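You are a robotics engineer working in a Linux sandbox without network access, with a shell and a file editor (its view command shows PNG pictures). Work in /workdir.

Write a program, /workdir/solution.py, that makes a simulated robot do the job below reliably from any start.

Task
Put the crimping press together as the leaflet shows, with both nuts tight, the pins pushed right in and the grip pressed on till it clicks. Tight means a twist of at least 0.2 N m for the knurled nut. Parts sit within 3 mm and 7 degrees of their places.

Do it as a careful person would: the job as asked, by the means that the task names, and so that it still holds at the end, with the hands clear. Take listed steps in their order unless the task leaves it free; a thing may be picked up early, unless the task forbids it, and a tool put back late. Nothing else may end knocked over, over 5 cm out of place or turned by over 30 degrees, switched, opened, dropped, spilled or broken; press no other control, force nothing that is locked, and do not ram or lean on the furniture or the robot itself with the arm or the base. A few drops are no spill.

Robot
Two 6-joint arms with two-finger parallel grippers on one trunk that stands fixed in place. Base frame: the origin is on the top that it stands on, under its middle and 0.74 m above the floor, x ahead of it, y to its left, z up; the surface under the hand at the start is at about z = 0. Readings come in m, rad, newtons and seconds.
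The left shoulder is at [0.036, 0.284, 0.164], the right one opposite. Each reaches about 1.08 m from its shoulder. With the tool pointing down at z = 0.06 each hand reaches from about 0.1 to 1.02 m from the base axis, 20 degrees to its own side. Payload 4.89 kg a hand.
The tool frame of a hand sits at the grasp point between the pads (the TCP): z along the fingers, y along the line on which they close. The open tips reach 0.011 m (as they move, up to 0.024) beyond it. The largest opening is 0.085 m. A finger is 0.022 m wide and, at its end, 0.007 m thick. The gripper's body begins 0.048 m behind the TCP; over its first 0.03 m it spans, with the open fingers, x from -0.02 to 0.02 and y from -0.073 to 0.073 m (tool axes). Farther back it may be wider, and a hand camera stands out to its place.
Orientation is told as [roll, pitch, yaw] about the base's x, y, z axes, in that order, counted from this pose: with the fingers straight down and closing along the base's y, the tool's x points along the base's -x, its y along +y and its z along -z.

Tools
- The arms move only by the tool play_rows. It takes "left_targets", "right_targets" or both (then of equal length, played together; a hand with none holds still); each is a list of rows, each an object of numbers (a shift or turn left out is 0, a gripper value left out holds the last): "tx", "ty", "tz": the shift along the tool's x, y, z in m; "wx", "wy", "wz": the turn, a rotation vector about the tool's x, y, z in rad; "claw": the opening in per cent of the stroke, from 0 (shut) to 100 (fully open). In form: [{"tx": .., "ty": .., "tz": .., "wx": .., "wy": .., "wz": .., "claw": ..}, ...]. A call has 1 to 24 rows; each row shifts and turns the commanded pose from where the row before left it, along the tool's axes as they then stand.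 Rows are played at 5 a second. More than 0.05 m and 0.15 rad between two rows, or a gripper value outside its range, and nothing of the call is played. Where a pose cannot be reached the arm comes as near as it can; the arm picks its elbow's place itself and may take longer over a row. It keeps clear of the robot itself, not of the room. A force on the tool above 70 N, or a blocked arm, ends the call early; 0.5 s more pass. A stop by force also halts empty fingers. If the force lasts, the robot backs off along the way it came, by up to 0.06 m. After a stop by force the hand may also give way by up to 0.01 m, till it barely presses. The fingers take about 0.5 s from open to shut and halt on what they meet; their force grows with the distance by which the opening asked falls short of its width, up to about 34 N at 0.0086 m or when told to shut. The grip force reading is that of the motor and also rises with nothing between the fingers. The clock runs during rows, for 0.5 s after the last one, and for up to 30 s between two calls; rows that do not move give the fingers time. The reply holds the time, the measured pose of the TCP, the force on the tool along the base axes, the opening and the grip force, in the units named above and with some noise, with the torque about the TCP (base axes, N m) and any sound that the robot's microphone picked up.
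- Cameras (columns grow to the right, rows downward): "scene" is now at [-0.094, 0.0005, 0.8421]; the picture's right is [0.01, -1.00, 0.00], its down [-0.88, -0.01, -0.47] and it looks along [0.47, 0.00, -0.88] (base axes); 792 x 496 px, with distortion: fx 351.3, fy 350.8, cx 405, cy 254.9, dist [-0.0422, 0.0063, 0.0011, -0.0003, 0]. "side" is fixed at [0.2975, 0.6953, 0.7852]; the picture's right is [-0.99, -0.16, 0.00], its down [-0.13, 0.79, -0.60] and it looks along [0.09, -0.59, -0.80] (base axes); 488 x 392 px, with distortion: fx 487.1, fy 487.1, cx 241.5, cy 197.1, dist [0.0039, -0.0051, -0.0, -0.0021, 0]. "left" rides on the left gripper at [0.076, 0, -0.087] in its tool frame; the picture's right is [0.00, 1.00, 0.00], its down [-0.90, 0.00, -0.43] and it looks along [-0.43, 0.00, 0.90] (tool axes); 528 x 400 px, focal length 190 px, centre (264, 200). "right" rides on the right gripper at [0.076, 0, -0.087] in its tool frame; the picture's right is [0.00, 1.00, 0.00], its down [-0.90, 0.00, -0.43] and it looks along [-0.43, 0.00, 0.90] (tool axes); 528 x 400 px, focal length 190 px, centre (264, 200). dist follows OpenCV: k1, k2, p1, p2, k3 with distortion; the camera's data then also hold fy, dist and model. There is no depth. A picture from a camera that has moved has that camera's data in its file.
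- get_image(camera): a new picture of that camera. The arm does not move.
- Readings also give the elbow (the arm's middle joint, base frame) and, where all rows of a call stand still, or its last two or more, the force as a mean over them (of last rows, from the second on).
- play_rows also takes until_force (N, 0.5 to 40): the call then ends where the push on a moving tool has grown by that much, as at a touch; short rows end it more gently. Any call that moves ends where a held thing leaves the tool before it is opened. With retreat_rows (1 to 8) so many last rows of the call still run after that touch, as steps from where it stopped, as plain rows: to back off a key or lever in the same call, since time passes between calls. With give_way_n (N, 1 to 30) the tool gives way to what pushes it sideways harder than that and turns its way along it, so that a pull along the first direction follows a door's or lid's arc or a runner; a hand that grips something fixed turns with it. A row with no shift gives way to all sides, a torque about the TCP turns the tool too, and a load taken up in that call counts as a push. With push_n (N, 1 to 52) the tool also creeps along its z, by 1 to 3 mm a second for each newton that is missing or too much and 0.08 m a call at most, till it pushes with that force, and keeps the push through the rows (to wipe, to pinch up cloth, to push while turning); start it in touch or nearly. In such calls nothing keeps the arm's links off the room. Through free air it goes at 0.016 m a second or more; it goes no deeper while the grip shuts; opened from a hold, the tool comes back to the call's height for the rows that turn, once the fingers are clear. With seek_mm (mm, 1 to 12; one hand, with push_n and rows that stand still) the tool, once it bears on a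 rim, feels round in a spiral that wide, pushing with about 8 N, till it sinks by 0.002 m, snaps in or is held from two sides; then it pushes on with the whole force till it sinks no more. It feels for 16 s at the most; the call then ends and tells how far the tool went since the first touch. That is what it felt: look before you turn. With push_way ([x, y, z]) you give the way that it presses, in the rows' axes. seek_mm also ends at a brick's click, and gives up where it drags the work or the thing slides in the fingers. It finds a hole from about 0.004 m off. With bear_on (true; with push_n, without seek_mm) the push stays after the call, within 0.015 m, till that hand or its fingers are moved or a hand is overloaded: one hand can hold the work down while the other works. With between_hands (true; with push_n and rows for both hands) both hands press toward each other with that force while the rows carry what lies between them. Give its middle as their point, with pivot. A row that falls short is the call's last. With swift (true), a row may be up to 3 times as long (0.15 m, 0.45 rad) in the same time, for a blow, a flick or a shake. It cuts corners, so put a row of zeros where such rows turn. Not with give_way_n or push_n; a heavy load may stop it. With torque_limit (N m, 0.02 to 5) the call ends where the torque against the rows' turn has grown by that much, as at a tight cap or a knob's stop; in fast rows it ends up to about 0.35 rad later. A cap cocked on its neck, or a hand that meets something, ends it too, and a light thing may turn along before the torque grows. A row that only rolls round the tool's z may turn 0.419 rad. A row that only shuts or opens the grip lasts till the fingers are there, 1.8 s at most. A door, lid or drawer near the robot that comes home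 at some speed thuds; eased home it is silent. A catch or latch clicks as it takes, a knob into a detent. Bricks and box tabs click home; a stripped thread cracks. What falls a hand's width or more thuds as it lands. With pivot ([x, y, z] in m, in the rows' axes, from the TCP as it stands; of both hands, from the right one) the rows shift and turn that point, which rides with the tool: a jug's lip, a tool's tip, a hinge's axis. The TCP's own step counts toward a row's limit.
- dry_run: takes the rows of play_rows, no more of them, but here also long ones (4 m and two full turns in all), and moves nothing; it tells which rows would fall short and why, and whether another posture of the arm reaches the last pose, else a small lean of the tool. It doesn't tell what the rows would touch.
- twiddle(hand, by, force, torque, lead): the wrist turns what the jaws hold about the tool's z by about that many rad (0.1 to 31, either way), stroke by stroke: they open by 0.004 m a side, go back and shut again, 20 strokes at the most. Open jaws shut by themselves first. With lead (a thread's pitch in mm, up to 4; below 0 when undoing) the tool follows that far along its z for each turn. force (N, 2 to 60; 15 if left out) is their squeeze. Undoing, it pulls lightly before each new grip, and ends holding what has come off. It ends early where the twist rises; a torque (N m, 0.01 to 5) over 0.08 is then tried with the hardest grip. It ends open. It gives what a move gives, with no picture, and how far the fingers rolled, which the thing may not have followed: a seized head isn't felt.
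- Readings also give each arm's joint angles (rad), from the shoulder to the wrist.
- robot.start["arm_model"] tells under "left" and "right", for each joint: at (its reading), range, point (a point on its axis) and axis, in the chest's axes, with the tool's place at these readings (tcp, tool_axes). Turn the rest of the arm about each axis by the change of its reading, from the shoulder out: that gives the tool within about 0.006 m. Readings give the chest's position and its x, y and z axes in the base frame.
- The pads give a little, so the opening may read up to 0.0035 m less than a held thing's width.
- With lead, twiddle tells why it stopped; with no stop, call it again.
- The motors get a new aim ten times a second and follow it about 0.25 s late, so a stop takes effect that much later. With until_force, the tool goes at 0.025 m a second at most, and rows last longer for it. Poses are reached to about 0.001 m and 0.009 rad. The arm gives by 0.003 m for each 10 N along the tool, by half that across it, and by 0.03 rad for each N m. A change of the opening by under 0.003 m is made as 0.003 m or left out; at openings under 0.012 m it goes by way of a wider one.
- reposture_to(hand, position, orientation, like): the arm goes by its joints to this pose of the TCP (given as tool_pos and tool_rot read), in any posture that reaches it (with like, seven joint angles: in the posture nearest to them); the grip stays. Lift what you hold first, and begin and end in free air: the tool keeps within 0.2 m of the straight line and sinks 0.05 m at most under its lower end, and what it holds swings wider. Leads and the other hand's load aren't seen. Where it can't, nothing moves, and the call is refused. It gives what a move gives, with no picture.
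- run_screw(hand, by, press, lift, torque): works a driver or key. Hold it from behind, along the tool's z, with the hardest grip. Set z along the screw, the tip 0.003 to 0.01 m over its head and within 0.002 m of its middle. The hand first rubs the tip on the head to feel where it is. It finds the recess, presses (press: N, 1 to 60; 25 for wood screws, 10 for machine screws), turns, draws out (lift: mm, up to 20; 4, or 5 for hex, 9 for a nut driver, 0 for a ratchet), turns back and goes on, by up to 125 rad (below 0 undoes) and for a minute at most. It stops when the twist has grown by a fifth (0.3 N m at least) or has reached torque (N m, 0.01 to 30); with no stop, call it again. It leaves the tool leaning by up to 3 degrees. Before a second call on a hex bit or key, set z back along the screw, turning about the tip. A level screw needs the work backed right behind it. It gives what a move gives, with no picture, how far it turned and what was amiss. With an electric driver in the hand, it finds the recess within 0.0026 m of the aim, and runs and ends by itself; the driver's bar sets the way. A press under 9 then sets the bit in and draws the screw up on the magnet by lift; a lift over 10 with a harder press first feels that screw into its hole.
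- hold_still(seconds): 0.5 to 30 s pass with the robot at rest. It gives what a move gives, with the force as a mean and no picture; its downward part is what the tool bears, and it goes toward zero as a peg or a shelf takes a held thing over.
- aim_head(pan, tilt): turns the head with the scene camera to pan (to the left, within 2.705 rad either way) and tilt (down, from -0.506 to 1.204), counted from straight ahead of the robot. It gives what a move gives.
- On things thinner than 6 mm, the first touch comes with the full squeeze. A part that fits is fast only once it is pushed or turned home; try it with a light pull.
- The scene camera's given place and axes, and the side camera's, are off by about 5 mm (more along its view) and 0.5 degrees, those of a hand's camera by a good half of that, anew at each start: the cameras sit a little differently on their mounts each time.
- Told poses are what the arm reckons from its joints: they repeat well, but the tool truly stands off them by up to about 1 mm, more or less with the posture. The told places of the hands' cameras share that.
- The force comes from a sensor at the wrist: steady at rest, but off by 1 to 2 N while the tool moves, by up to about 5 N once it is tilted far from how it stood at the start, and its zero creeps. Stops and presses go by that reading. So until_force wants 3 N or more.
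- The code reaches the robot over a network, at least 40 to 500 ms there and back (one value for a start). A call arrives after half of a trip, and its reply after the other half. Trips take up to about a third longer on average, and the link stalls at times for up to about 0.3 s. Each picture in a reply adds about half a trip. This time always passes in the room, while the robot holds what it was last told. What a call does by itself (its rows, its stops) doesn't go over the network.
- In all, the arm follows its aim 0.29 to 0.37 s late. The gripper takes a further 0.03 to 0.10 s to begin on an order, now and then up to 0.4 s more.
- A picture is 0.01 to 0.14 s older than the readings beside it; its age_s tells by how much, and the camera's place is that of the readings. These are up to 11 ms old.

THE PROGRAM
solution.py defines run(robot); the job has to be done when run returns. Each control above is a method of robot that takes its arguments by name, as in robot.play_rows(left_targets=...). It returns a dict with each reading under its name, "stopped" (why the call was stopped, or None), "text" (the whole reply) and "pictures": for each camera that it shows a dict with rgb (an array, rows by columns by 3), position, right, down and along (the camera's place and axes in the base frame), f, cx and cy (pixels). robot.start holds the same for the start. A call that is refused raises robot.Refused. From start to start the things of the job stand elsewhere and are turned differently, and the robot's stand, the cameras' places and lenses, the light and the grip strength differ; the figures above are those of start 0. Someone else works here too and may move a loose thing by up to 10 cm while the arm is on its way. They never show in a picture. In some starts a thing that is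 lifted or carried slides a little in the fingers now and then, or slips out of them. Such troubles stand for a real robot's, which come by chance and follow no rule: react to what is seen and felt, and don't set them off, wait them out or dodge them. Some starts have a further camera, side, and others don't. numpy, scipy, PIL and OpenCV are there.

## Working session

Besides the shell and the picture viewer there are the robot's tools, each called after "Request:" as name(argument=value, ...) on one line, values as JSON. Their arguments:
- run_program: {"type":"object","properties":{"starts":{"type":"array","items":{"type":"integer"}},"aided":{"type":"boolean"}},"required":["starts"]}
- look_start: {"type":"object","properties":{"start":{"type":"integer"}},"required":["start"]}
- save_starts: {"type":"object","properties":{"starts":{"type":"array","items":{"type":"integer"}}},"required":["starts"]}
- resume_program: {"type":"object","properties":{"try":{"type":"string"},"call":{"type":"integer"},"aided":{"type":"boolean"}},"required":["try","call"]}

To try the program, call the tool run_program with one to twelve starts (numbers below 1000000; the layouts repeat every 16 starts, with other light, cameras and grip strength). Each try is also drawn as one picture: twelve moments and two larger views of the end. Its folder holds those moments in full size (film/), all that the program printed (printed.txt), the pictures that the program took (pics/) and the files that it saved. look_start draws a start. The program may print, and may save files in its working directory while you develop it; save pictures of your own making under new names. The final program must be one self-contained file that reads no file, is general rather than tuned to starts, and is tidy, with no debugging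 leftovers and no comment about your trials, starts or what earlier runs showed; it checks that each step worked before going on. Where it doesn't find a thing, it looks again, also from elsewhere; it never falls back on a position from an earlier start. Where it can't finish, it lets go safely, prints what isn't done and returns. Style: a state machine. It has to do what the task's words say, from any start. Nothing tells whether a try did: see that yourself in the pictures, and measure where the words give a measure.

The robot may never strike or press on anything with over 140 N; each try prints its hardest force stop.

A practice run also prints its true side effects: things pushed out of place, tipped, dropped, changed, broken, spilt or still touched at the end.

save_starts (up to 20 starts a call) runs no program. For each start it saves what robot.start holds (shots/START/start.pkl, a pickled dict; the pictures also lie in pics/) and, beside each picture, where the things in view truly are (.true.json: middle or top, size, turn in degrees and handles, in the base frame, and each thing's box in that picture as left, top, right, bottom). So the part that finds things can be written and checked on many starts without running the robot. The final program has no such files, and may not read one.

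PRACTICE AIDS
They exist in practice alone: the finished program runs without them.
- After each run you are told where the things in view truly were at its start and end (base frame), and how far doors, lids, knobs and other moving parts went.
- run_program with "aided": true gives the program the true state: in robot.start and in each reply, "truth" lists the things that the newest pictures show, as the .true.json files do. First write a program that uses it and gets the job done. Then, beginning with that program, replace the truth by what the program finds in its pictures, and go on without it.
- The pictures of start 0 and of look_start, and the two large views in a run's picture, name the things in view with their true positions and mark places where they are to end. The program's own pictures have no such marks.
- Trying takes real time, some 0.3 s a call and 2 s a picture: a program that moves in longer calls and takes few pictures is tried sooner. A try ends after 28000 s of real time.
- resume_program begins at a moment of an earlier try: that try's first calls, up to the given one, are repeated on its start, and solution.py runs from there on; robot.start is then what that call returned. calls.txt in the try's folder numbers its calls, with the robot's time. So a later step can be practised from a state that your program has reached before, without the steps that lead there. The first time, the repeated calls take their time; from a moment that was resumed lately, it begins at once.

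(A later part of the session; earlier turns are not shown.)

```bash
cd /workdir && cat src/60_arm.py src/65_plan.py
```

```text
# ---------------------------------------------------------------- arms

class Rig:
    """The robot, with its newest readings."""

    def __init__(self, robot):
        self.robot, self.reading = robot, robot.start
        self.world, self.heard = None, ''
        self.arms = [Arm(self, side) for side in ('left', 'right')]
        self.arms[0].other, self.arms[1].other = self.arms[::-1]

    def call(self, name, **arguments):
        try:
            reply = getattr(self.robot, name)(**arguments)
        except self.robot.Refused as refusal:
            raise Trouble(f'{name} was refused: {refusal}')
        if 'left_tool_pos' in reply:
            self.reading = reply
        self.heard += ' '.join(re.findall('heard:.*', reply['text']))
        return reply

    def lift_bars(self):
        """Allow the poses again that the arms have been kept from."""
        for arm in self.arms:
            arm.barred = []


class Arm:
    """One arm with its hand and camera."""

    MARGIN, CRUISE = 10.0, 66.0

    def __init__(self, rig, side):
        self.rig, self.side, self.other = rig, side, None
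        self.linkage = Linkage(rig.reading['arm_model'][side], 1000 * np.array(rig.reading['chest position']))
        self.aim = self.pose
        self.parking = pose(self.linkage.foot * (1, 0.95, 0) + (400, 0, 340)) @ hanging()
        self.mount = Estimate(CAMERA, (3, 3, 3, 0.006, 0.006, 0.006))
        self.held, self.held_at, self.held_width = None, None, 0.0
        self.barred = []

    def read(self, name):
        return np.array(self.rig.reading[f'{self.side}_{name}'], float)

    @property
    def pose(self):
        return pose(1000 * self.read('tool_pos')) @ hanging(*self.read('tool_rot')[::-1])

    @property
    def spin(self):
        """The angle of the last joint, counted against the clock as seen from behind the hand."""
        return float(self.read('joint angles')[-1]) * self.linkage.spin_sign

    @property
    def opening(self):
        return 1000 * float(self.read('opening'))

    # ------------------------------------------------------------ what the hand holds

    def take(self, thing, held_at):
        self.held, self.held_at, self.held_width = thing, held_at, self.opening
        self.rig.world.in_hand = [thing]

    def let_go(self):
        """Strike the held thing off, and give it."""
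        thing, self.held, self.rig.world.in_hand = self.held, None, []
        return thing

    @property
    def hold(self):
        return Hold(0.0, inverse(self.held_at), self.held_width)

    @property
    def has_slipped(self):
        return self.held is not None and self.opening < self.held_width - 2.5

    @property
    def screen(self):
        """The hand and wrist, as bodies that may stand in another camera's way."""
        return [(hand_shape(round(self.opening)), self.pose), (WRIST, self.pose)]

    # ------------------------------------------------------------ playing rows

    def rows(self, poses):
        steps = [inverse(A) @ B for A, B in zip([self.aim] + poses, poses)]
        return [dict(zip(('tx', 'ty', 'tz', 'wx', 'wy', 'wz'), np.r_[S[:3, 3] / 1000, turn_of(S)].round(6).tolist()))
                for S in steps]

    def play(self, poses, opening=None, **options):
        """One call of rows through the poses; gives the reply."""
        rows = self.rows(poses)
        if opening is not None:
            rows[0]['claw'] = float(np.clip(100 * opening / STROKE, 0, 100))
        reply = self.rig.call('play_rows', **{f'{self.side}_targets': rows}, **options)
        self.aim = self.aim_after(reply['stopped'], [self.aim] + poses)
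        if self.has_slipped:
            raise Trouble(f'the {self.held.kind.name} slipped from the fingers')
        if 'out of reach' in reply['text'] and not reply['stopped']:
            self.barred.append(self.aim)
            self.aim = self.pose
            if distance(self.aim, poses[-1]) > 2 or twist(self.aim, poses[-1]) > 0.03:
                raise OutOfReach(f'the {self.side} arm fell short')
        return reply

    def aim_after(self, stopped, poses):
        """The commanded pose after a call that began at the first of the poses."""
        if not stopped:
            return poses[-1]
        row = re.search(r"row (\d+).*lies on the row's line", stopped)
        A, B = poses[min(int(row[1]), len(poses) - 1) - 1:][:2] if row else (self.pose, self.pose)
        if distance(A, B) < 0.2:
            return self.pose
        way = unit((B - A)[:3, 3])
        return pose(way * (way @ (self.pose - A)[:3, 3])) @ A

    def follow(self, poses, opening=None, rest=0):
        """Go through the poses in free air."""
        poses = poses + poses[-1:] * rest
        for k in range(0, len(poses), 24):
            stopped = self.play(poses[k:k + 24], None if k else opening)['stopped']
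            if stopped or distance(self.pose, self.aim) > 5 or twist(self.pose, self.aim) > 0.04:
                self.aim = self.pose
                raise Trouble(f'the {self.side} hand did not get through: {stopped or "it is off its way"}')

    def move(self, goal, step=46.0, **more):
        self.follow(line(self.aim, goal, step), **more)

    def feel(self, goal, force, step=4.0, via=None):
        """Go straight toward a pose till something pushes back that hard; gives the distance that is left."""
        poses = line(self.aim if via is None else via, goal, step)
        for k in range(0, len(poses), 24):
            if self.play(poses[k:k + 24], until_force=force)['stopped']:
                break
        return distance(self.pose, goal)

    def seek(self, way, force, width=4):
        """Feel round for a hole while pushing along a way."""
        self.play([self.aim] * 2, push_n=force, seek_mm=width, push_way=(way @ self.aim[:3, :3]).round(4).tolist())
        self.aim = self.pose

    def set_opening(self, opening):
        self.play([self.aim] * 2, opening)

    def roll_to(self, spin, lead=0.0, opening=None, **options):
        """Roll the hand till its last joint stands at that angle, going `lead` along the tool for each turn."""
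        by = self.spin - spin
        shares = np.linspace(0, 1, int(abs(by) / 0.41) + 2)[0 if opening is not None else 1:]
        return self.play([self.aim @ turn(a * Z) @ shift(z=lead * a / (2 * np.pi)) for a in by * shares], opening, **options)

    def look(self):
        shot = self.rig.call('get_image', camera=self.side)['pictures'][self.side]
        self.aim = self.pose
        return Picture(shot, self.pose, self.mount, self.opening)

    # ------------------------------------------------------------ keeping clear

    def body(self, T=None):
        """Balls that fill the arm's root, its forearm, and its wrist and hand; None if T is out of reach."""
        posture = self.linkage.solve(self.pose if T is None else T, strict=T is not None)
        T = self.pose if T is None else T
        if posture is None:
            return None
        root, fore, wrist = self.linkage.links(T, posture)
        return root, fore, np.vstack([wrist, placed(T, ROUGH_HAND)])

    def parked_balls(self):
        return np.vstack(self.body(self.parking))

    def neighbours(self, parked=False):
        """Balls that fill the head's pole, and the other arm with its load."""
        other = self.other
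        if parked and not other.held:
            return np.vstack([POLE_BALLS, other.parked_balls])
        load = [placed(other.pose @ other.held_at, other.held.shape.skin[::20]) + (0, 0, 0, 12)] if other.held else []
        return np.vstack([POLE_BALLS, *(other.body() or ()), *load])

    def arm_gaps(self, T, neighbours):
        """Clearance of the arm from the room, and of arm and hand from the robot itself."""
        body = self.body(T)
        if body is None:
            return -99.0, -99.0
        root, fore, end = body
        wrist, hand = np.split(end, [-len(ROUGH_HAND)])
        own = min(gap_between(wrist, root) - 30, gap_between(hand, np.vstack([root, fore])) - 22,
                  gap_between(np.vstack([fore, end]), neighbours) - 5)
        return self.rig.world.gap(np.vstack([fore, wrist])), own

    def hand_and_load(self, T, opening):
        load = [placed(self.held_at, self.held.shape.skin[::2])] if self.held else []
        return placed(T, np.vstack([hand_balls(round(opening)), *load]))

    def hand_gap(self, T, opening, skip=(), least=30.0):
        return self.rig.world.gap(self.hand_and_load(T, opening), skip, least)

    def lowest(self, T):
        balls = self.hand_and_load(T, self.opening)
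        return (balls[:, 2] - balls[:, 3]).min()

    def is_clear(self, start, poses, opening, margin, ends):
        """Whether a way keeps its margin; near each of the ends, (pose, gap), it may keep less."""
        neighbours = self.neighbours()
        cramped = np.clip(min(self.arm_gaps(start, neighbours)) - 1, -20, self.MARGIN)

        def spare(T):
            need = min([margin] + [gap - 0.7 + 0.1 * max(distance(T, end) - 30, 0) for end, gap in ends])
            return self.hand_gap(T, opening, least=margin + 45) - need

        for A, B in zip([start] + poses, poses):
            left = spare(B)
            if left < 0 or min(self.arm_gaps(B, neighbours)) < cramped:
                return False
            if left < distance(A, B) + 130 * twist(A, B) and min(map(spare, line(A, B, max(left, 10)))) < 0:
                return False
        return True

    def legs(self, stops, opening, margin, ends):
        """The poses of a way through the stops, with a pause at each; None if it is not clear."""
        poses = []
        for A, B in zip(stops, stops[1:]):
            if distance(A, B) + 100 * twist(A, B) > 0.01:
                leg = line(A, B) if twist(A, B) < 0.2 and distance(A, B) < 250 else self.linkage.sweep(A, B)
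                if leg is None or not self.is_clear(A, leg, opening, margin, ends):
                    return None
                poses += poses[-1:] + leg
        return poses or stops[-1:]

    def detours(self, start, goal, is_open):
        """Lists of corners between start and goal, the lowest and simplest first."""
        def over(A, B):
            for height in np.arange(min(A[2, 3], B[2, 3]), 420, 25):
                corners = [shift(z=max(height - T[2, 3], 0)) @ T for T in (A, B)]
                if distance(A, B) < 40 or min(map(self.lowest, corners)) > self.CRUISE:
                    yield corners

        def way_out(T):
            asides = [T, T @ shift(z=-50)] + [pose(d * turn(a * DEG * Z)[:3, 0]) @ T for d in (30, 70) for a in range(0, 360, 45)]
            return next((A for A in asides if is_open([T, A, shift(z=max(300 - A[2, 3], 0)) @ A])), T)

        yield from over(start, goal)
        A, B = way_out(start), way_out(goal)
        if A is not start or B is not goal:
            yield from ([A, *corners, B] for corners in over(A, B))
        bearing = unit((start[:3, 3] + goal[:3, 3] - 2 * self.linkage.foot) * (1, 1, 0))
        for height, out in itertools.product((280, 380), (380, 500)):
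            hub = pose(self.linkage.foot + out * bearing + height * Z) @ hanging(heading(bearing))
            yield from ([hub], [start @ shift(z=-50), hub, goal @ shift(z=-50)], [A, shift(z=100) @ A, hub, shift(z=100) @ B, B])

    def route(self, start, goal, opening):
        """A clear way from start to goal, or None."""
        ends = [(T, self.hand_gap(T, opening)) for T in (start, goal)]
        for margin in (14.0, 5.0) if min(self.arm_gaps(goal, self.neighbours())) >= self.MARGIN else ():
            walk = functools.partial(self.legs, opening=opening, margin=margin, ends=ends)
            for corners in self.detours(start, goal, walk):
                poses = walk([start, *corners, goal])
                if poses:
                    return poses
        return None

    def travel(self, goal, opening=None, rest=0):
        """Go to a pose by a clear way, and set the opening of an empty hand on the way."""
        if opening and opening < self.opening - 25:
            self.set_opening(opening)
        poses = self.route(self.aim, goal, max(self.opening, opening or 0))
        if poses is None:
            raise Trouble(f'no clear way for the {self.side} hand')
        self.follow(poses, opening, rest)

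    def come_clear(self):
        """Draw an empty hand back from what it is near, and its last joint from the end of its range."""
        if self.hand_gap(self.aim, self.opening) < 15:
            self.feel(self.aim @ shift(z=-50), 15.0, 5.0)
        if abs(self.spin) > 2.95:
            self.roll_to(2.8 * np.sign(self.spin))

    def park(self):
        if distance(self.aim, self.parking) + 100 * twist(self.aim, self.parking) > 20:
            self.travel(self.parking)


# ---------------------------------------------------------------- choosing grasps and views

Hold = namedtuple('Hold', 'cost tool width')
Grasp = namedtuple('Grasp', 'cost arm hold pick opening delivery')
Delivery = namedtuple('Delivery', 'cost place short')
Delivery.__doc__ = "The part's pose in its place, and how far short of it the hand has to let go."
BACK_OFF, LET_GO = 58.0, 7.0


def lean_of(T):
    return np.arccos(np.clip(-T[..., 2, 2], -1, 1))


def lean_cost(T):
    """Upright is best; a lean that lowers the camera is worst."""
    return 2 * lean_of(T) + 3 * lean_of(T) ** 2 + 2 * np.maximum(-T[..., 2, 0], 0)


@functools.lru_cache(None)
def holds_of(kind):
    """Tool poses in the part's frame; those of a round part count for any turn about its axis."""
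    holds = []
    for site in kind.sites:
        first = -Z if abs(site.closing[2]) < 0.1 else unit(cross(site.closing, Y))
        for closing in [site.closing] + [-site.closing] * (not kind.round):
            level = pose(site.centre, np.column_stack([cross(closing, first), closing, first]))
            for pitch, (k, depth), offset in itertools.product(np.arange(-170, 181, 10), enumerate(site.depths), (0, 5.5, -5.5)):
                tool = level @ turn(pitch * DEG * Y) @ shift(offset, 0, depth - tip_reach(site.width))
                holds.append(Hold(site.cost + 0.6 * k + 0.25 * abs(offset), tool, site.width))
    return holds


@functools.lru_cache(None)
def hold_is_sound(kind, k):
    """Whether only the pads touch the part."""
    hold = holds_of(kind)[k]
    return kind.shape.gap(inverse(hold.tool), hand_balls(round(hold.width + 2)), 1.0) > 0.2


def tightness(gap):
    return max(4.0 - gap, 0) ** 2 / 3


class Planner:
    """Chooses the arm, the hold and the poses that take a part to a place."""

    def __init__(self, rig):
        self.rig, self.world = rig, rig.world

    def arm_cost(self, arm, T):
        """How awkward a tool pose is for an arm; None where it cannot take it."""
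        room, own = arm.arm_gaps(T, arm.neighbours(parked=True))
        if min(room, own) < arm.MARGIN + 3 or any(distance(T, B) < 60 and twist(T, B) < 0.25 for B in arm.barred):
            return None
        return max(45 - own, 0) / 12 + max(abs(arm.linkage.solve(T)[5]) - 2.0, 0) * 3

    def delivery(self, arm, step, hold):
        """The best way to bring a part so held to its place; or None."""
        world, best = self.world, None
        way = world.frame[:3, :3] @ step.way
        places = step.places(world.frame)
        tools = places @ hold.tool
        costs = lean_cost(tools) + 1.2 * (1 + tools[:, :3, 0] @ world.frame[:3, 0])
        for k in np.argsort(costs):
            if best and costs[k] >= best.cost:
                break
            ends = [pose(-back * way) @ tools[k] for back in (step.drop, step.run + 10)]
            awkward = [self.arm_cost(arm, T) for T in ends] if lean_of(tools[k]) <= step.lean + 0.01 else [None]
            if None in awkward:
                continue
            gap, short = 9.0, None
            for back in np.r_[np.arange(step.run + 10, step.drop, -8), np.arange(step.drop, 0, -2), 0]:
                here = world.gap(placed(pose(-back * way) @ tools[k], hand_balls(round(hold.width + LET_GO))), least=5.0)
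                if here < (0.8 if back <= 0 or back > step.drop else 2.0):
                    break
                gap, short = min(gap, here), back
            if short is not None and short <= step.drop:
                cost = costs[k] + max(awkward) + short / 20 + tightness(gap) / 3
                if not best or cost < best.cost:
                    best = Delivery(cost, places[k], short)
        return best

    def pick_cost(self, thing, hold, pick):
        """The cost and the opening for taking a thing at a tool pose; or None."""
        options = []
        for spare in (11, 6):
            balls, gap = hand_balls(round(hold.width + spare)), 4.0
            for back in (0, 7, 15, 25, BACK_OFF):
                near = placed(pick @ shift(z=-back), balls)
                gap = min(self.world.gap(near, [thing], gap), thing.shape.gap(thing.pose, near, gap) + 1.0)
                if gap < 1.2:
                    break
            else:
                options.append((tightness(gap) + (11 - spare) / 5, hold.width + spare))
                if gap > 3:
                    break
        return min(options, default=None)

    def candidates(self, thing, step, arms):
        """Ways to take a thing, (least cost, cost of the pick's pose, arm, number of the hold, tool pose), best first."""
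        kind, world = thing.kind, self.world
        holds = holds_of(kind)
        tools = np.array([hold.tool for hold in holds])
        picks = variants(kind, thing.pose)[:, None] @ tools
        finals = variants(kind, world.frame @ step.place)[:, None] @ tools
        tips = np.array([box((-11, 11), np.array([-10, 10]) + hold.width / 2 * np.array([-1, 1]), [tip_reach(hold.width)])
                         for hold in holds])
        tips = tips @ picks[..., :3, :3].swapaxes(2, 3) + picks[..., None, :3, 3]
        possible = ((lean_of(picks) < 62 * DEG) & (lean_of(finals).min(0) < step.lean + 0.01)
                    & ((tips[..., 2] - world.ground(tips)).min(2) > 1.2))
        costs = []
        for arm in arms:
            away = (thing.centre - arm.linkage.foot) * (1, 1, 0)
            cost = (np.array([hold.cost for hold in holds]) + 1.3 * lean_cost(picks) + np.linalg.norm(away) / 200
                    + 0.6 * (1 + picks[..., :3, 0] @ unit(away + 300 * X)))
            if len(arms) == 1:
                cost = cost + 1.5 * np.linalg.norm(picks[..., :3, :3] - arm.aim[:3, :3], axis=(2, 3))
            costs.append(np.where(possible, cost, np.inf))
        floor = np.array(costs) + lean_cost(finals).min(0)
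        for a, v, k in zip(*np.unravel_index(np.argsort(floor, None)[:np.isfinite(floor).sum()], floor.shape)):
            if hold_is_sound(kind, k):
                yield floor[a, v, k], costs[a][v, k], arms[a], k, picks[v, k]

    def grasp(self, thing, step, arms=None):
        """The cheapest grasp of a thing that serves a step; or None."""
        best, deliveries, blocked, patience = None, {}, set(), 60
        for floor, cost, arm, k, pick in self.candidates(thing, step, arms or self.rig.arms):
            if floor > (best.cost - 0.2 if best else 24) or not patience:
                break
            hold, bearing = holds_of(thing.kind)[k], (arm, *np.r_[pick[:3, :3].ravel() * 20, pick[:3, 3] / 15].round())
            if bearing in blocked or deliveries.get((arm, k), True) is None:
                continue
            awkward = [self.arm_cost(arm, T) for T in (pick, pick @ shift(z=-BACK_OFF), shift(z=35) @ pick)]
            if None in awkward:
                blocked.add(bearing)
                continue
            patience -= best is not None
            taking = self.pick_cost(thing, hold, pick)
            if not taking or best and floor + max(awkward) + taking[0] > best.cost:
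                continue
            if (arm, k) not in deliveries:
                deliveries[arm, k] = self.delivery(arm, step, hold)
            if deliveries[arm, k]:
                cost += max(awkward) + taking[0] + deliveries[arm, k].cost
                if not best or cost < best.cost:
                    best = Grasp(cost, arm, hold, pick, taking[1], deliveries[arm, k])
        return best

    def rests(self, thing, step):
        """Ways to set a part down on a free spot of the board, those that turn it most as the step needs it first."""
        kind, world = thing.kind, self.world

        def merit(spot):
            centre = (world.frame @ spot)[:3, 3]
            room = world.gap(np.array([[*centre + 20 * Z, 0.0]]), [thing, BOARD, TABLE], 200.0) - kind.shape.radius
            return min(room, 60) - abs(spot[0, 3] - 10) / 10 - np.linalg.norm(centre - thing.centre) / 25

        spots = sorted((shift(x, y, BOARD_TOP) for x in range(-70, 101, 20) for y in range(-330, 331, 20)), key=merit)
        downs = sorted((down for down, _ in kind.downs if kind is not PUNCH or down[2] > -0.9),
                       key=lambda down: down @ step.place[2, :3])
        other_spot = next(spot for spot in spots[::-1] if distance(spot, spots[-1]) > 120)
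        return [Rest(kind, spot, down) for down in downs for spot in (spots[-1], other_spot)]

    def views(self, arm, centre, earlier, near, ranges, bodies):
        """Tool poses from which the camera sees a place well and from another side than the earlier eyes, best first."""
        options, around = [], centre + lattice(5, 10, 10, 0)
        for yaw, slant in itertools.product(np.arange(0, 360, 20) * DEG, np.array([8, 25, 42, 55, 68]) * DEG):
            sight = np.sin(slant) * np.array([np.cos(yaw), np.sin(yaw), 0]) - np.cos(slant) * Z
            shown = in_sight(around, centre - max(ranges) * sight, bodies).mean()
            alike = sum(max(55 * DEG - angle(sight, centre - eye), 0) for eye in earlier)
            for reach in ranges if shown > 0.2 else ():
                T = pose(centre - reach * sight) @ hanging(yaw, 20 * DEG - slant) @ pose(-CAMERA[:3, 3])
                options.append((twist(T, near) + 9 * alike + reach / 60 + 2 * abs(slant - 36 * DEG) - 8 * shown, T))
        for _, T in sorted(options, key=lambda option: option[0]):
            awkward = self.arm_cost(arm, T)
            if awkward is not None and awkward < 2.4 and arm.hand_gap(T, arm.opening) > 14:
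                yield T
```

```bash
cd /workdir && cat src/70_watch.py src/75_fit.py dev/hook.py dev/mk.py
```

```text
# ---------------------------------------------------------------- watching the work

# Places of the left camera in the press frame, with the tool's yaw and pitch in degrees; the right ones mirror them.
SURVEY = [(170, 300, 290, 0, 0), (20, 330, 290, 0, 10), (-100, 250, 290, 0, 25), (-20, 90, 290, 0, 20),
          (90, 110, 290, 0, 0), (-10, 70, 270, -90, 0), (-90, 0, 220, 0, -10)]
WIDER_SURVEY = [(-110, 140, 240, -40, 30), (-60, 300, 230, 0, 35), (40, 470, 250, 30, 15), (200, 450, 240, 0, 10),
                (230, 290, 230, -20, 15), (110, 200, 230, 0, 0), (130, 110, 260, -90, 10), (-50, 170, 250, -90, 0)]
LOCAL = (1.2, 1.2, 0.01, 1e-4, 1e-4, 0.003)
GRIPPED, SLID = (0.3, 0.1, 0.05, 0.003, 0.003, 0.003), (3, 0.2, 3, 0.02, 0.1, 0.02)


class Watch:
    """Takes pictures and keeps the world in step with them."""

    def __init__(self, rig, planner):
        self.rig, self.world, self.planner = rig, rig.world, planner

    def look(self, arm):
        picture = arm.look()
        picture.wood = [(BOARD, self.world.frame)]
        return picture

    def look_from(self, arm, poses):
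        """A list with the picture from the first of the tool poses to which there is a way; else an empty one."""
        for T in itertools.islice(poses, 6):
            way = arm.route(arm.aim, T, arm.opening)
            if way:
                with contextlib.suppress(OutOfReach):
                    arm.follow(way, rest=2)
                    return [self.look(arm)]
        return []

    def look_at(self, arm, centre, eyes, ranges=(160, 200, 260), skip=(), near=None):
        """As look_from, for a view of a place from another side than that of the eyes."""
        bodies = self.world.bodies([TABLE, BOARD, *skip]) + arm.other.screen
        return self.look_from(arm, self.planner.views(arm, centre, eyes, arm.aim if near is None else near, ranges, bodies))

    def look_round(self, arm, centre, count, **more):
        """Pictures of a place from several sides."""
        arm.other.park()
        pictures = []
        for _ in range(count):
            pictures += self.look_at(arm, centre, [p.eye for p in pictures], **more)
        return pictures

    def survey(self, round_):
        """Pictures of the whole work area; each round looks from other places."""
        pictures = []
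        aside = turn(2.4 * round_ * Z)[:3, 0] * 45 * (round_ > 1)
        for arm, side in zip(self.rig.arms, SIDES):
            arm.other.park()
            for x, y, z, yaw, pitch in WIDER_SURVEY if round_ % 2 else SURVEY:
                eye = self.world.frame @ pose(aside + (x, side * y, z)) @ hanging(side * yaw * DEG, pitch * DEG)
                pictures += self.look_from(arm, [shift(z=up) @ eye @ pose(-CAMERA[:3, 3]) for up in (0, 50)])
        return pictures

    def refit(self, thing, pictures):
        """The best guess of a loose thing's pose, near the one that it had."""
        views = pictures, self.world.bodies([TABLE, BOARD, thing])
        finder = Finder(self.world, pictures)
        guesses = [finder.identify(thing.kind, [(thing.pose, spread)], views, span, 1)
                   for spread in ([FLAT, FREE] if len(pictures) > 1 else [FLAT]) for span in (0, 8)]
        if any(distance(thing.pose, self.world.frame @ home) < 25 for home in thing.kind.homes):
            guesses.append(finder.at_home(thing.kind, [thing]))
        return strongest(guesses)

    def update(self, pictures):
        """Forget the loose things that are no longer where they were, and find those that are lacking."""
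        finder = Finder(self.world, pictures)
        for thing in self.world.loose():
            views = [p for p in finder.views_of(thing.centre + 4 * Z, [thing])[0] if np.linalg.norm(p.eye - thing.centre) < 330]
            if views:
                guess = self.refit(thing, views)
                if guess.share < thing.kind.sure / 2 or np.linalg.norm(guess.centre - thing.centre) > 4:
                    note('gone', thing.kind.name, thing.centre, round(guess.share, 2), guess.centre)
                    self.world.things.remove(thing)
        finder.search(KINDS)

    def local_frame(self, picture, focus, others=()):
        """The press frame, set right across the line of sight to a place: free of the errors of the arm."""
        world = self.world
        frame = Estimate(world.frame, LOCAL, pose(focus) @ swing(Z, focus - picture.eye))
        members = [(BASE, world.frame, BASE)] + [(t.shape, t.pose, t) for t in world.things if t.fitted]
        sightings = [Sighting(picture, shape, frame, world.bodies([TABLE, BOARD, key]) + list(others), offset=inverse(world.frame) @ T)
                     for shape, T, key in members]
        adjust(sightings, [frame], (3, 2, 2))
        note('frame', round(agreement(sightings)[1], 2), apply(frame.pose @ inverse(world.frame), focus) - focus, turn_of(frame.pose @ inverse(world.frame)) * 1000)
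        return frame.pose

    def hold_fits(self, arm, pictures, tools):
        """The held part's pose in the tool frame as it was gripped and as it may have slid, each with its evidence.

        The tools are the holding hand's pose as each picture has it.
        """
        kind, pinch = arm.held.kind, shift(z=tip_reach(arm.opening) - 6)
        bodies = self.world.bodies([TABLE, BOARD])

        def sightings(T, spread=None):
            estimate = Estimate(T, spread, pinch)
            return [Sighting(p, kind.shape, estimate, bodies + (arm.screen if k else []), tool)
                    for k, (p, tool) in enumerate(zip(pictures, tools))]

        def fit(T, spread):
            seen = sightings(T, spread)
            adjust(seen, [seen[0].estimate], (3, 2, 2))
            return Guess(*agreement(seen, kind.colour), kind, seen[0].estimate.pose, False)

        shifts, starts = lattice(1.2, 12, 0, 12), []
        for tilt in np.arange(-30, 31, 3) * DEG:
            T = pinch @ turn(tilt * Y) @ inverse(pinch) @ arm.held_at
            support = sum(s.support(shifts, kind.colour, 2) for s in sightings(T))
            starts.append((support.max(), pose(shifts[support.argmax()]) @ T))
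        best = sorted(starts, key=lambda start: start[0])[-2:]
        return fit(arm.held_at, GRIPPED), strongest(fit(T, SLID) for T in [arm.held_at] + [T for _, T in best])

    def measure_hold(self, arm, doubt):
        """Look at the held part and the press, with the other arm too where the part seems to have slid.

        Gives the press frame and the part's pose in the tool frame.
        """
        picture, part = self.look(arm), (arm.held.shape, arm.pose @ arm.held_at)
        centre = apply(part[1], arm.held.shape.middle)
        frame = self.local_frame(picture, centre, [part])
        firm, slid = self.hold_fits(arm, [picture], [picture.tool])
        corners = arm.held.shape.corners
        drift = np.linalg.norm(picture.pixels(apply(picture.tool @ slid.pose, corners)) - picture.pixels(apply(part[1], corners)), axis=1)
        note('in hand', round(firm.evidence), round(slid.evidence), round(firm.share, 2), round(slid.share, 2), 'drift', round(drift.mean(), 1), off(arm.held_at, slid.pose))
        if not doubt and (drift.mean() < 1.2 or slid.evidence < 1.5 * firm.evidence + 8):
            return frame, firm.pose
        for witness in self.look_at(arm.other, centre, [picture.eye], (190, 230, 280)):
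            tool = self.local_frame(witness, centre, [part] + arm.screen) @ inverse(frame) @ picture.tool
            firm, slid = self.hold_fits(arm, [picture, witness], [picture.tool, tool])
            note('witness', round(firm.evidence), round(slid.evidence), round(firm.share, 2), round(slid.share, 2), off(arm.held_at, slid.pose))
        arm.other.park()
        if max(firm.share, slid.share) < arm.held.kind.sure:
            raise Trouble(f'the {arm.held.kind.name} does not show in the hand')
        return frame, slid.pose if slid.evidence > firm.evidence + (0.1 if doubt else 0.3) * abs(firm.evidence) else firm.pose

    def check(self, thing, step, pictures):
        """How far short of its place a part is seen, and how well it shows there."""
        frames = [self.local_frame(picture, thing.centre) for picture in pictures]
        bodies, place = self.world.bodies([TABLE, BOARD, thing]), inverse(self.world.frame) @ thing.pose

        def sightings(back):
            T = pose(-back * step.way) @ place
            estimate = Estimate(T, (0.7, 0.7, 0.7, 0.01, 0.01, 0.01), shift(*T[:3, 3]))
            return [Sighting(p, thing.shape, estimate, bodies, frame) for p, frame in zip(pictures, frames)]

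        def fit(back):
            seen = sightings(back)
            adjust(seen, [seen[0].estimate], (3, 2, 2))
            return *agreement(seen, thing.kind.colour), (place - seen[0].estimate.pose)[:3, 3] @ step.way

        backs = np.arange(-3, step.run + 1, 1.0)
        support = sum(s.support(-np.outer(backs, step.way), thing.kind.colour) for s in sightings(0))
        there, elsewhere = fit(0), fit(backs[support.argmax()])
        note('check', np.round(there, 2), np.round(elsewhere, 2))
        _, share, short = elsewhere if elsewhere[0] > 1.25 * there[0] + 5 else there
        return short, share


# ---------------------------------------------------------------- putting a held part in its place

HOVER = 6.0
PITCH, NUT_TORQUE = 1.25, 0.4


class Fitting:
    """The last stretch of a step: the tool pose with the part in its place, and the way there."""

    def __init__(self, arm, step, frame, delivery):
        self.arm, self.step, self.short, self.name = arm, step, delivery.short, step.kind.name
        self.way = frame[:3, :3] @ step.way
        self.goal = delivery.place @ inverse(arm.held_at)

    def at(self, back):
        return pose(-back * self.way) @ self.goal

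    @property
    def start(self):
        return shift(z=HOVER) @ self.at(self.step.run) if self.step is LEAFLET[0] else self.at(self.step.run + HOVER)

    @property
    def left(self):
        """How far the part still is from its place."""
        return (self.goal - self.arm.pose)[:3, 3] @ self.way

    def follow_hand(self):
        """Take the sideways position to which the part has guided the hand as the true one."""
        self.goal = pose((self.arm.pose - self.at(self.left))[:3, 3]) @ self.goal

    def seek(self):
        self.arm.seek(self.way, 10.0)
        note('seek', self.arm.rig.reading['stopped'], 'left', round(self.left, 2), off(self.at(self.left), self.arm.pose))
        self.follow_hand()

    def advance(self, back, force, step):
        """Go on up to that far from the place, or till something pushes back; tells whether it got there."""
        self.arm.feel(self.at(back), force, step, via=self.at((self.goal - self.arm.aim)[:3, 3] @ self.way))
        note('advance', back, 'left', round(self.left, 2), off(self.at(self.left), self.arm.pose), self.arm.read('wrist_force'), self.arm.read('wrist_torque'))
        return self.left < back + 1.5

    def thread(self, back):
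        """Bring the part up to that far from its place, slowly at each rim, and feel for the way where it sticks."""
        stops = [b for entry in self.step.entries for b in (entry + 3, entry - 4) if b > back] + [back]
        for k, stop in enumerate(stops):
            remedies = [self.follow_hand, self.seek, self.seek]
            while self.left > stop + 1.5 and not self.advance(stop, 6.0, 2.0 if k % 2 or self.left - stop < 8 else 5.0):
                if not remedies:
                    raise Trouble(f'the {self.name} sticks {self.left:.0f} mm short of its place')
                remedies.pop(0)()
            if not k:
                self.arm.aim = self.arm.pose

    def level(self):
        """Stand the die on the base before its slot and take it anew, so that it lies level in the fingers."""
        arm, width = self.arm, self.arm.held_width
        arm.feel(shift(z=-5) @ self.at(self.step.run), 3.0, 1.5)
        part, held = self.at(self.step.run) @ arm.held_at, arm.let_go()
        arm.set_opening(width + 5)
        arm.aim = arm.pose
        arm.set_opening(0)
        part[:2, 3] += (arm.pose - self.at(self.step.run))[:2, 3]
        arm.take(held, inverse(arm.pose) @ part)
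        note('level', off(self.at(self.step.run), arm.pose), arm.read('wrist_force'))
        self.goal = shift(z=arm.pose[2, 3] - self.goal[2, 3] + 0.15) @ self.goal

    def push_home(self, push):
        """Push till the part bears; tells whether it is home."""
        arm = self.arm
        self.advance(min(self.step.slack, self.left) - 3 - push / 2.5, push, 1.2)
        bears = arm.rig.reading['stopped'] or -arm.read('wrist_force') @ self.way > 4
        if not arm.rig.reading['stopped']:
            arm.move(arm.pose)
        return bears and self.left < self.step.slack + 2.5

    def put(self):
        """Bring the part home, or as near as the hand may go."""
        step = self.step
        if isinstance(step, Rest):
            self.advance(-25, 3.0, 2.0)
            return
        if step.kind is DIE:
            self.level()
        self.thread(self.short or step.slack + 4)
        if not self.short and not any(self.push_home(more * step.push) for more in (1.0, 1.4)):
            raise Trouble(f'the {self.name} stopped {self.left - step.slack:.1f} mm short of its place')

    def back_out(self):
        """Draw the part back to the start; tells whether it came."""
        return self.arm.feel(self.at(self.step.run + HOVER * (self.step.kind is not DIE)), 15.0) < 3


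def screw_down(arm, place):
    """Run a nut that stands on its stud down to its place in long strokes, and tighten it."""
    over = pose(place + (6.5 + tip_reach(26)) * Z, (swing(arm.aim[:3, 2], -Z) @ arm.aim)[:3, :3])
    arm.travel(shift(z=30) @ over, 35.0)
    if arm.feel(over, 4.0, 5.0) > 2:
        raise Trouble('the fingers met something over the nut')
    spin = arm.spin
    for _ in range(10):
        arm.roll_to(2.9, PITCH, 35.0)
        arm.set_opening(0)
        if abs(arm.opening - 26) > 2.5:
            raise Trouble('the fingers missed the nut')
        reply = arm.roll_to(-2.9, PITCH, torque_limit=0.15)
        note('stroke', off(over, arm.pose), arm.opening, arm.read('wrist_force'), arm.read('wrist_torque'), arm.read('joint angles')[-1], reply['stopped'], arm.rig.heard)
        if reply['stopped']:
            break
    for _ in range(5):
        arm.play([pose(over[:3, 3], arm.aim[:3, :3])] * 2, 35.0)
        reply = arm.rig.call('twiddle', hand=arm.side, by=31.0, force=20, torque=NUT_TORQUE, lead=PITCH)
        arm.aim = arm.pose
        note('twiddle', off(over, arm.pose), [l for l in reply['text'].split('\n') if not l.startswith(('left', 'right', 'chest', 'head'))])
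        if 'torque asked' in reply['text']:
            arm.roll_to(spin)
            return
    raise Trouble('the nut does not get tight')


def press_on(arm, place, way):
    """Push the grip along its rod with the side of the shut fingers, till it clicks."""
    down, end = unit(way * way[2] - Z), place - GRIP.shape.corners[:, 2].max() * way
    arm.set_opening(0)
    touches = [pose(end - 11 * way + (8 - tip_reach(0)) * down, np.column_stack([s * way, cross(down, s * way), down]))
               for s in SIDES]
    for touch in sorted(touches, key=lambda T: twist(T, arm.aim)):
        start = pose(-14 * way) @ touch
        poses = arm.route(arm.aim, start, 0)
        if poses:
            arm.follow(poses)
            for force in (22.0, 28.0):
                arm.feel(pose(11 * way) @ touch, force, 1.2)
                note('press', off(touch, arm.pose), arm.read('wrist_force'), arm.rig.reading['stopped'], arm.rig.heard)
                arm.move(start)
                if re.search('snap|click', arm.rig.heard):
                    return
    raise Trouble('the grip does not click')


# ---- dev hook
import pickle, time, base64, traceback
np.set_printoptions(precision=2, suppress=True, linewidth=250)
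RESUME = None
STOP_AT = 99
SKIP = []
PATIENCE = 7
_job = None
def note(*a): print(f'  [{_job.rig.calls} {_job.rig.reading["clock"]:.0f}s]', *a)
def off(A, B):
    D = inverse(A) @ B
    return f'<{D[:3, 3]} {(turn_of(D) * 1000).round().astype(int)}>'
def snapshot(job):
    kk = {k: i for i, k in enumerate(KINDS)}
    return dict(frame=job.world.frame, things=[(kk[t.kind], t.pose, t.flat, t.fitted) for t in job.world.things],
                mounts=[a.mount.pose for a in job.rig.arms], done=LEAFLET.index(job.todo[0]) if job.todo else 17, rounds=job.rounds,
                held=[(kk[a.held.kind], a.held_at) if a.held else None for a in job.rig.arms],
                aims=[a.aim for a in job.rig.arms], calls=job.rig.calls, model=job.model)
_call, _look, _choose = Rig.call, Arm.look, Job.choose
_log, _looks, _snaps = [], [], []
def call(self, name, **kw):
    self.calls += 1
    t = time.time()
    r = _call(self, name, **kw)
    _log.append((self.calls, name, {k: v for k, v in kw.items() if 'targets' not in k}, r['text'], self.reading['clock'], time.time() - t))
    if r.get('truth') is not None and name == 'get_image': self.truth = r['truth']
    return r
def look(self):
    p = _look(self)
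    tr = getattr(self.rig, 'truth', None)
    _looks.append(dict(side=self.side, tool=p.tool, opening=p.opening, state=getattr(_job, 'now', None), truth=tr, target=_job.thing and KINDS.index(_job.thing.kind), poses=[a.pose for a in self.rig.arms], openings=[a.opening for a in self.rig.arms], **snapshot(_job)))
    if tr and self.held:
        try:
            T = p.tool @ self.held_at; c = apply(T, self.held.shape.middle)
            t = min((t for t in (tr['things'] if isinstance(tr, dict) else tr) if t['name'] == self.held.kind.name), key=lambda t: np.linalg.norm(1000 * np.array(t['centre']) - c))
            note('TRUE held', (1000 * np.array(t['centre']) - c) @ p.tool[:3, :3], 'tilt', t['tilt'], round(angle(T[:3, 2], Z) / DEG, 1))
        except Exception: pass
    return p
def choose(self):
    _snaps.append(snapshot(self))
    if self.todo and LEAFLET.index(self.todo[0]) >= STOP_AT: return State.DONE
    s = _choose(self)
    if s is State.APPROACH:
        g = self.grasp
        note('==', self.thing.kind.name, 'REST' * isinstance(self.step, Rest), g.arm.side, f'cost {g.cost:.1f} hold {g.hold.cost:.1f} lean {lean_of(g.pick) / DEG:.0f}->{lean_of(g.delivery.place @ g.hold.tool) / DEG:.0f} short {g.delivery.short}', self.thing.centre.round())
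    return s
Rig.call, Arm.look, Job.choose, Rig.calls = call, look, choose, 0
def _tag(name):
    f = getattr(Job, name)
    def g(self):
        self.now = name
        return f(self)
    setattr(Job, name, g)
for _s in State:
    if hasattr(Job, _s.name.lower()): _tag(_s.name.lower())
_run = Job.run
def run(robot):
    global _job
    t0, state = time.time(), State.FIND_BASE
    snap = pickle.loads(base64.b64decode(RESUME)) if RESUME and robot.start['clock'] > 5 else None
    if snap: robot.start.update(snap['model'])
    job = _job = Job(robot)
    job.model = {k: robot.start[k] for k in ('arm_model', 'chest position')}
    if snap:
        job.world.frame, job.rounds, job.rig.calls, state = snap['frame'], snap['rounds'], snap['calls'], State.CHOOSE
        for k, T, flat, fitted in snap['things']:
            job.world.things.append(Thing(KINDS[k], T, flat)); job.world.things[-1].fitted = fitted
        for a, m, aim in zip(job.rig.arms, snap['mounts'], snap['aims']): a.mount.pose, a.aim = m, aim
        job.todo, job.base_is_known = job.todo[snap['done']:], True
    if not snap: job.todo = [s for s in job.todo if s.kind not in SKIP]
    try: _run(job, state)
    except Exception: traceback.print_exc(); print(traceback.format_exc()[-1500:])
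    pickle.dump(dict(looks=_looks, snaps=_snaps, log=_log), open('dev.pkl', 'wb'))
    print('clock', job.rig.reading['clock'], 'real', round(time.time() - t0), 'cpu', round(time.process_time()))
#!/usr/bin/env python3
"""mk.py [run_dir done] [stop=N] [extra.py]: build solution.py with the dev hook; prints the call to resume from."""
import sys,glob,pickle,base64,ast
a=sys.argv[1:]; s=''.join(open(f).read() for f in sorted(glob.glob('/workdir/src/*.py')))+open('/workdir/dev/hook.py').read()
for x in [x for x in a if x.startswith('stop=')]: s=s.replace('STOP_AT = 99','STOP_AT = '+x[5:]); a.remove(x)
for x in [x for x in a if x.startswith('skip=')]: s=s.replace('SKIP = []','SKIP = ['+x[5:]+']'); a.remove(x)
for x in [x for x in a if x.endswith('.py')]: s+='\n'+open(x).read(); a.remove(x)
if a:
    d=glob.glob(f'/workdir/runs/{a[0]}*')[0]; snaps=[k for k in pickle.load(open(d+'/dev.pkl','rb'))['snaps'] if k['done']==int(a[1])]
    k=snaps[int(a[2]) if len(a)>2 else 0]
    s=s.replace('RESUME = None','RESUME = '+repr(base64.b64encode(pickle.dumps(k)).decode())); print(d,'call',k['calls'])
ast.parse(s); open('/workdir/solution.py','w').write(s); print(s.count('\n'),'lines')
```

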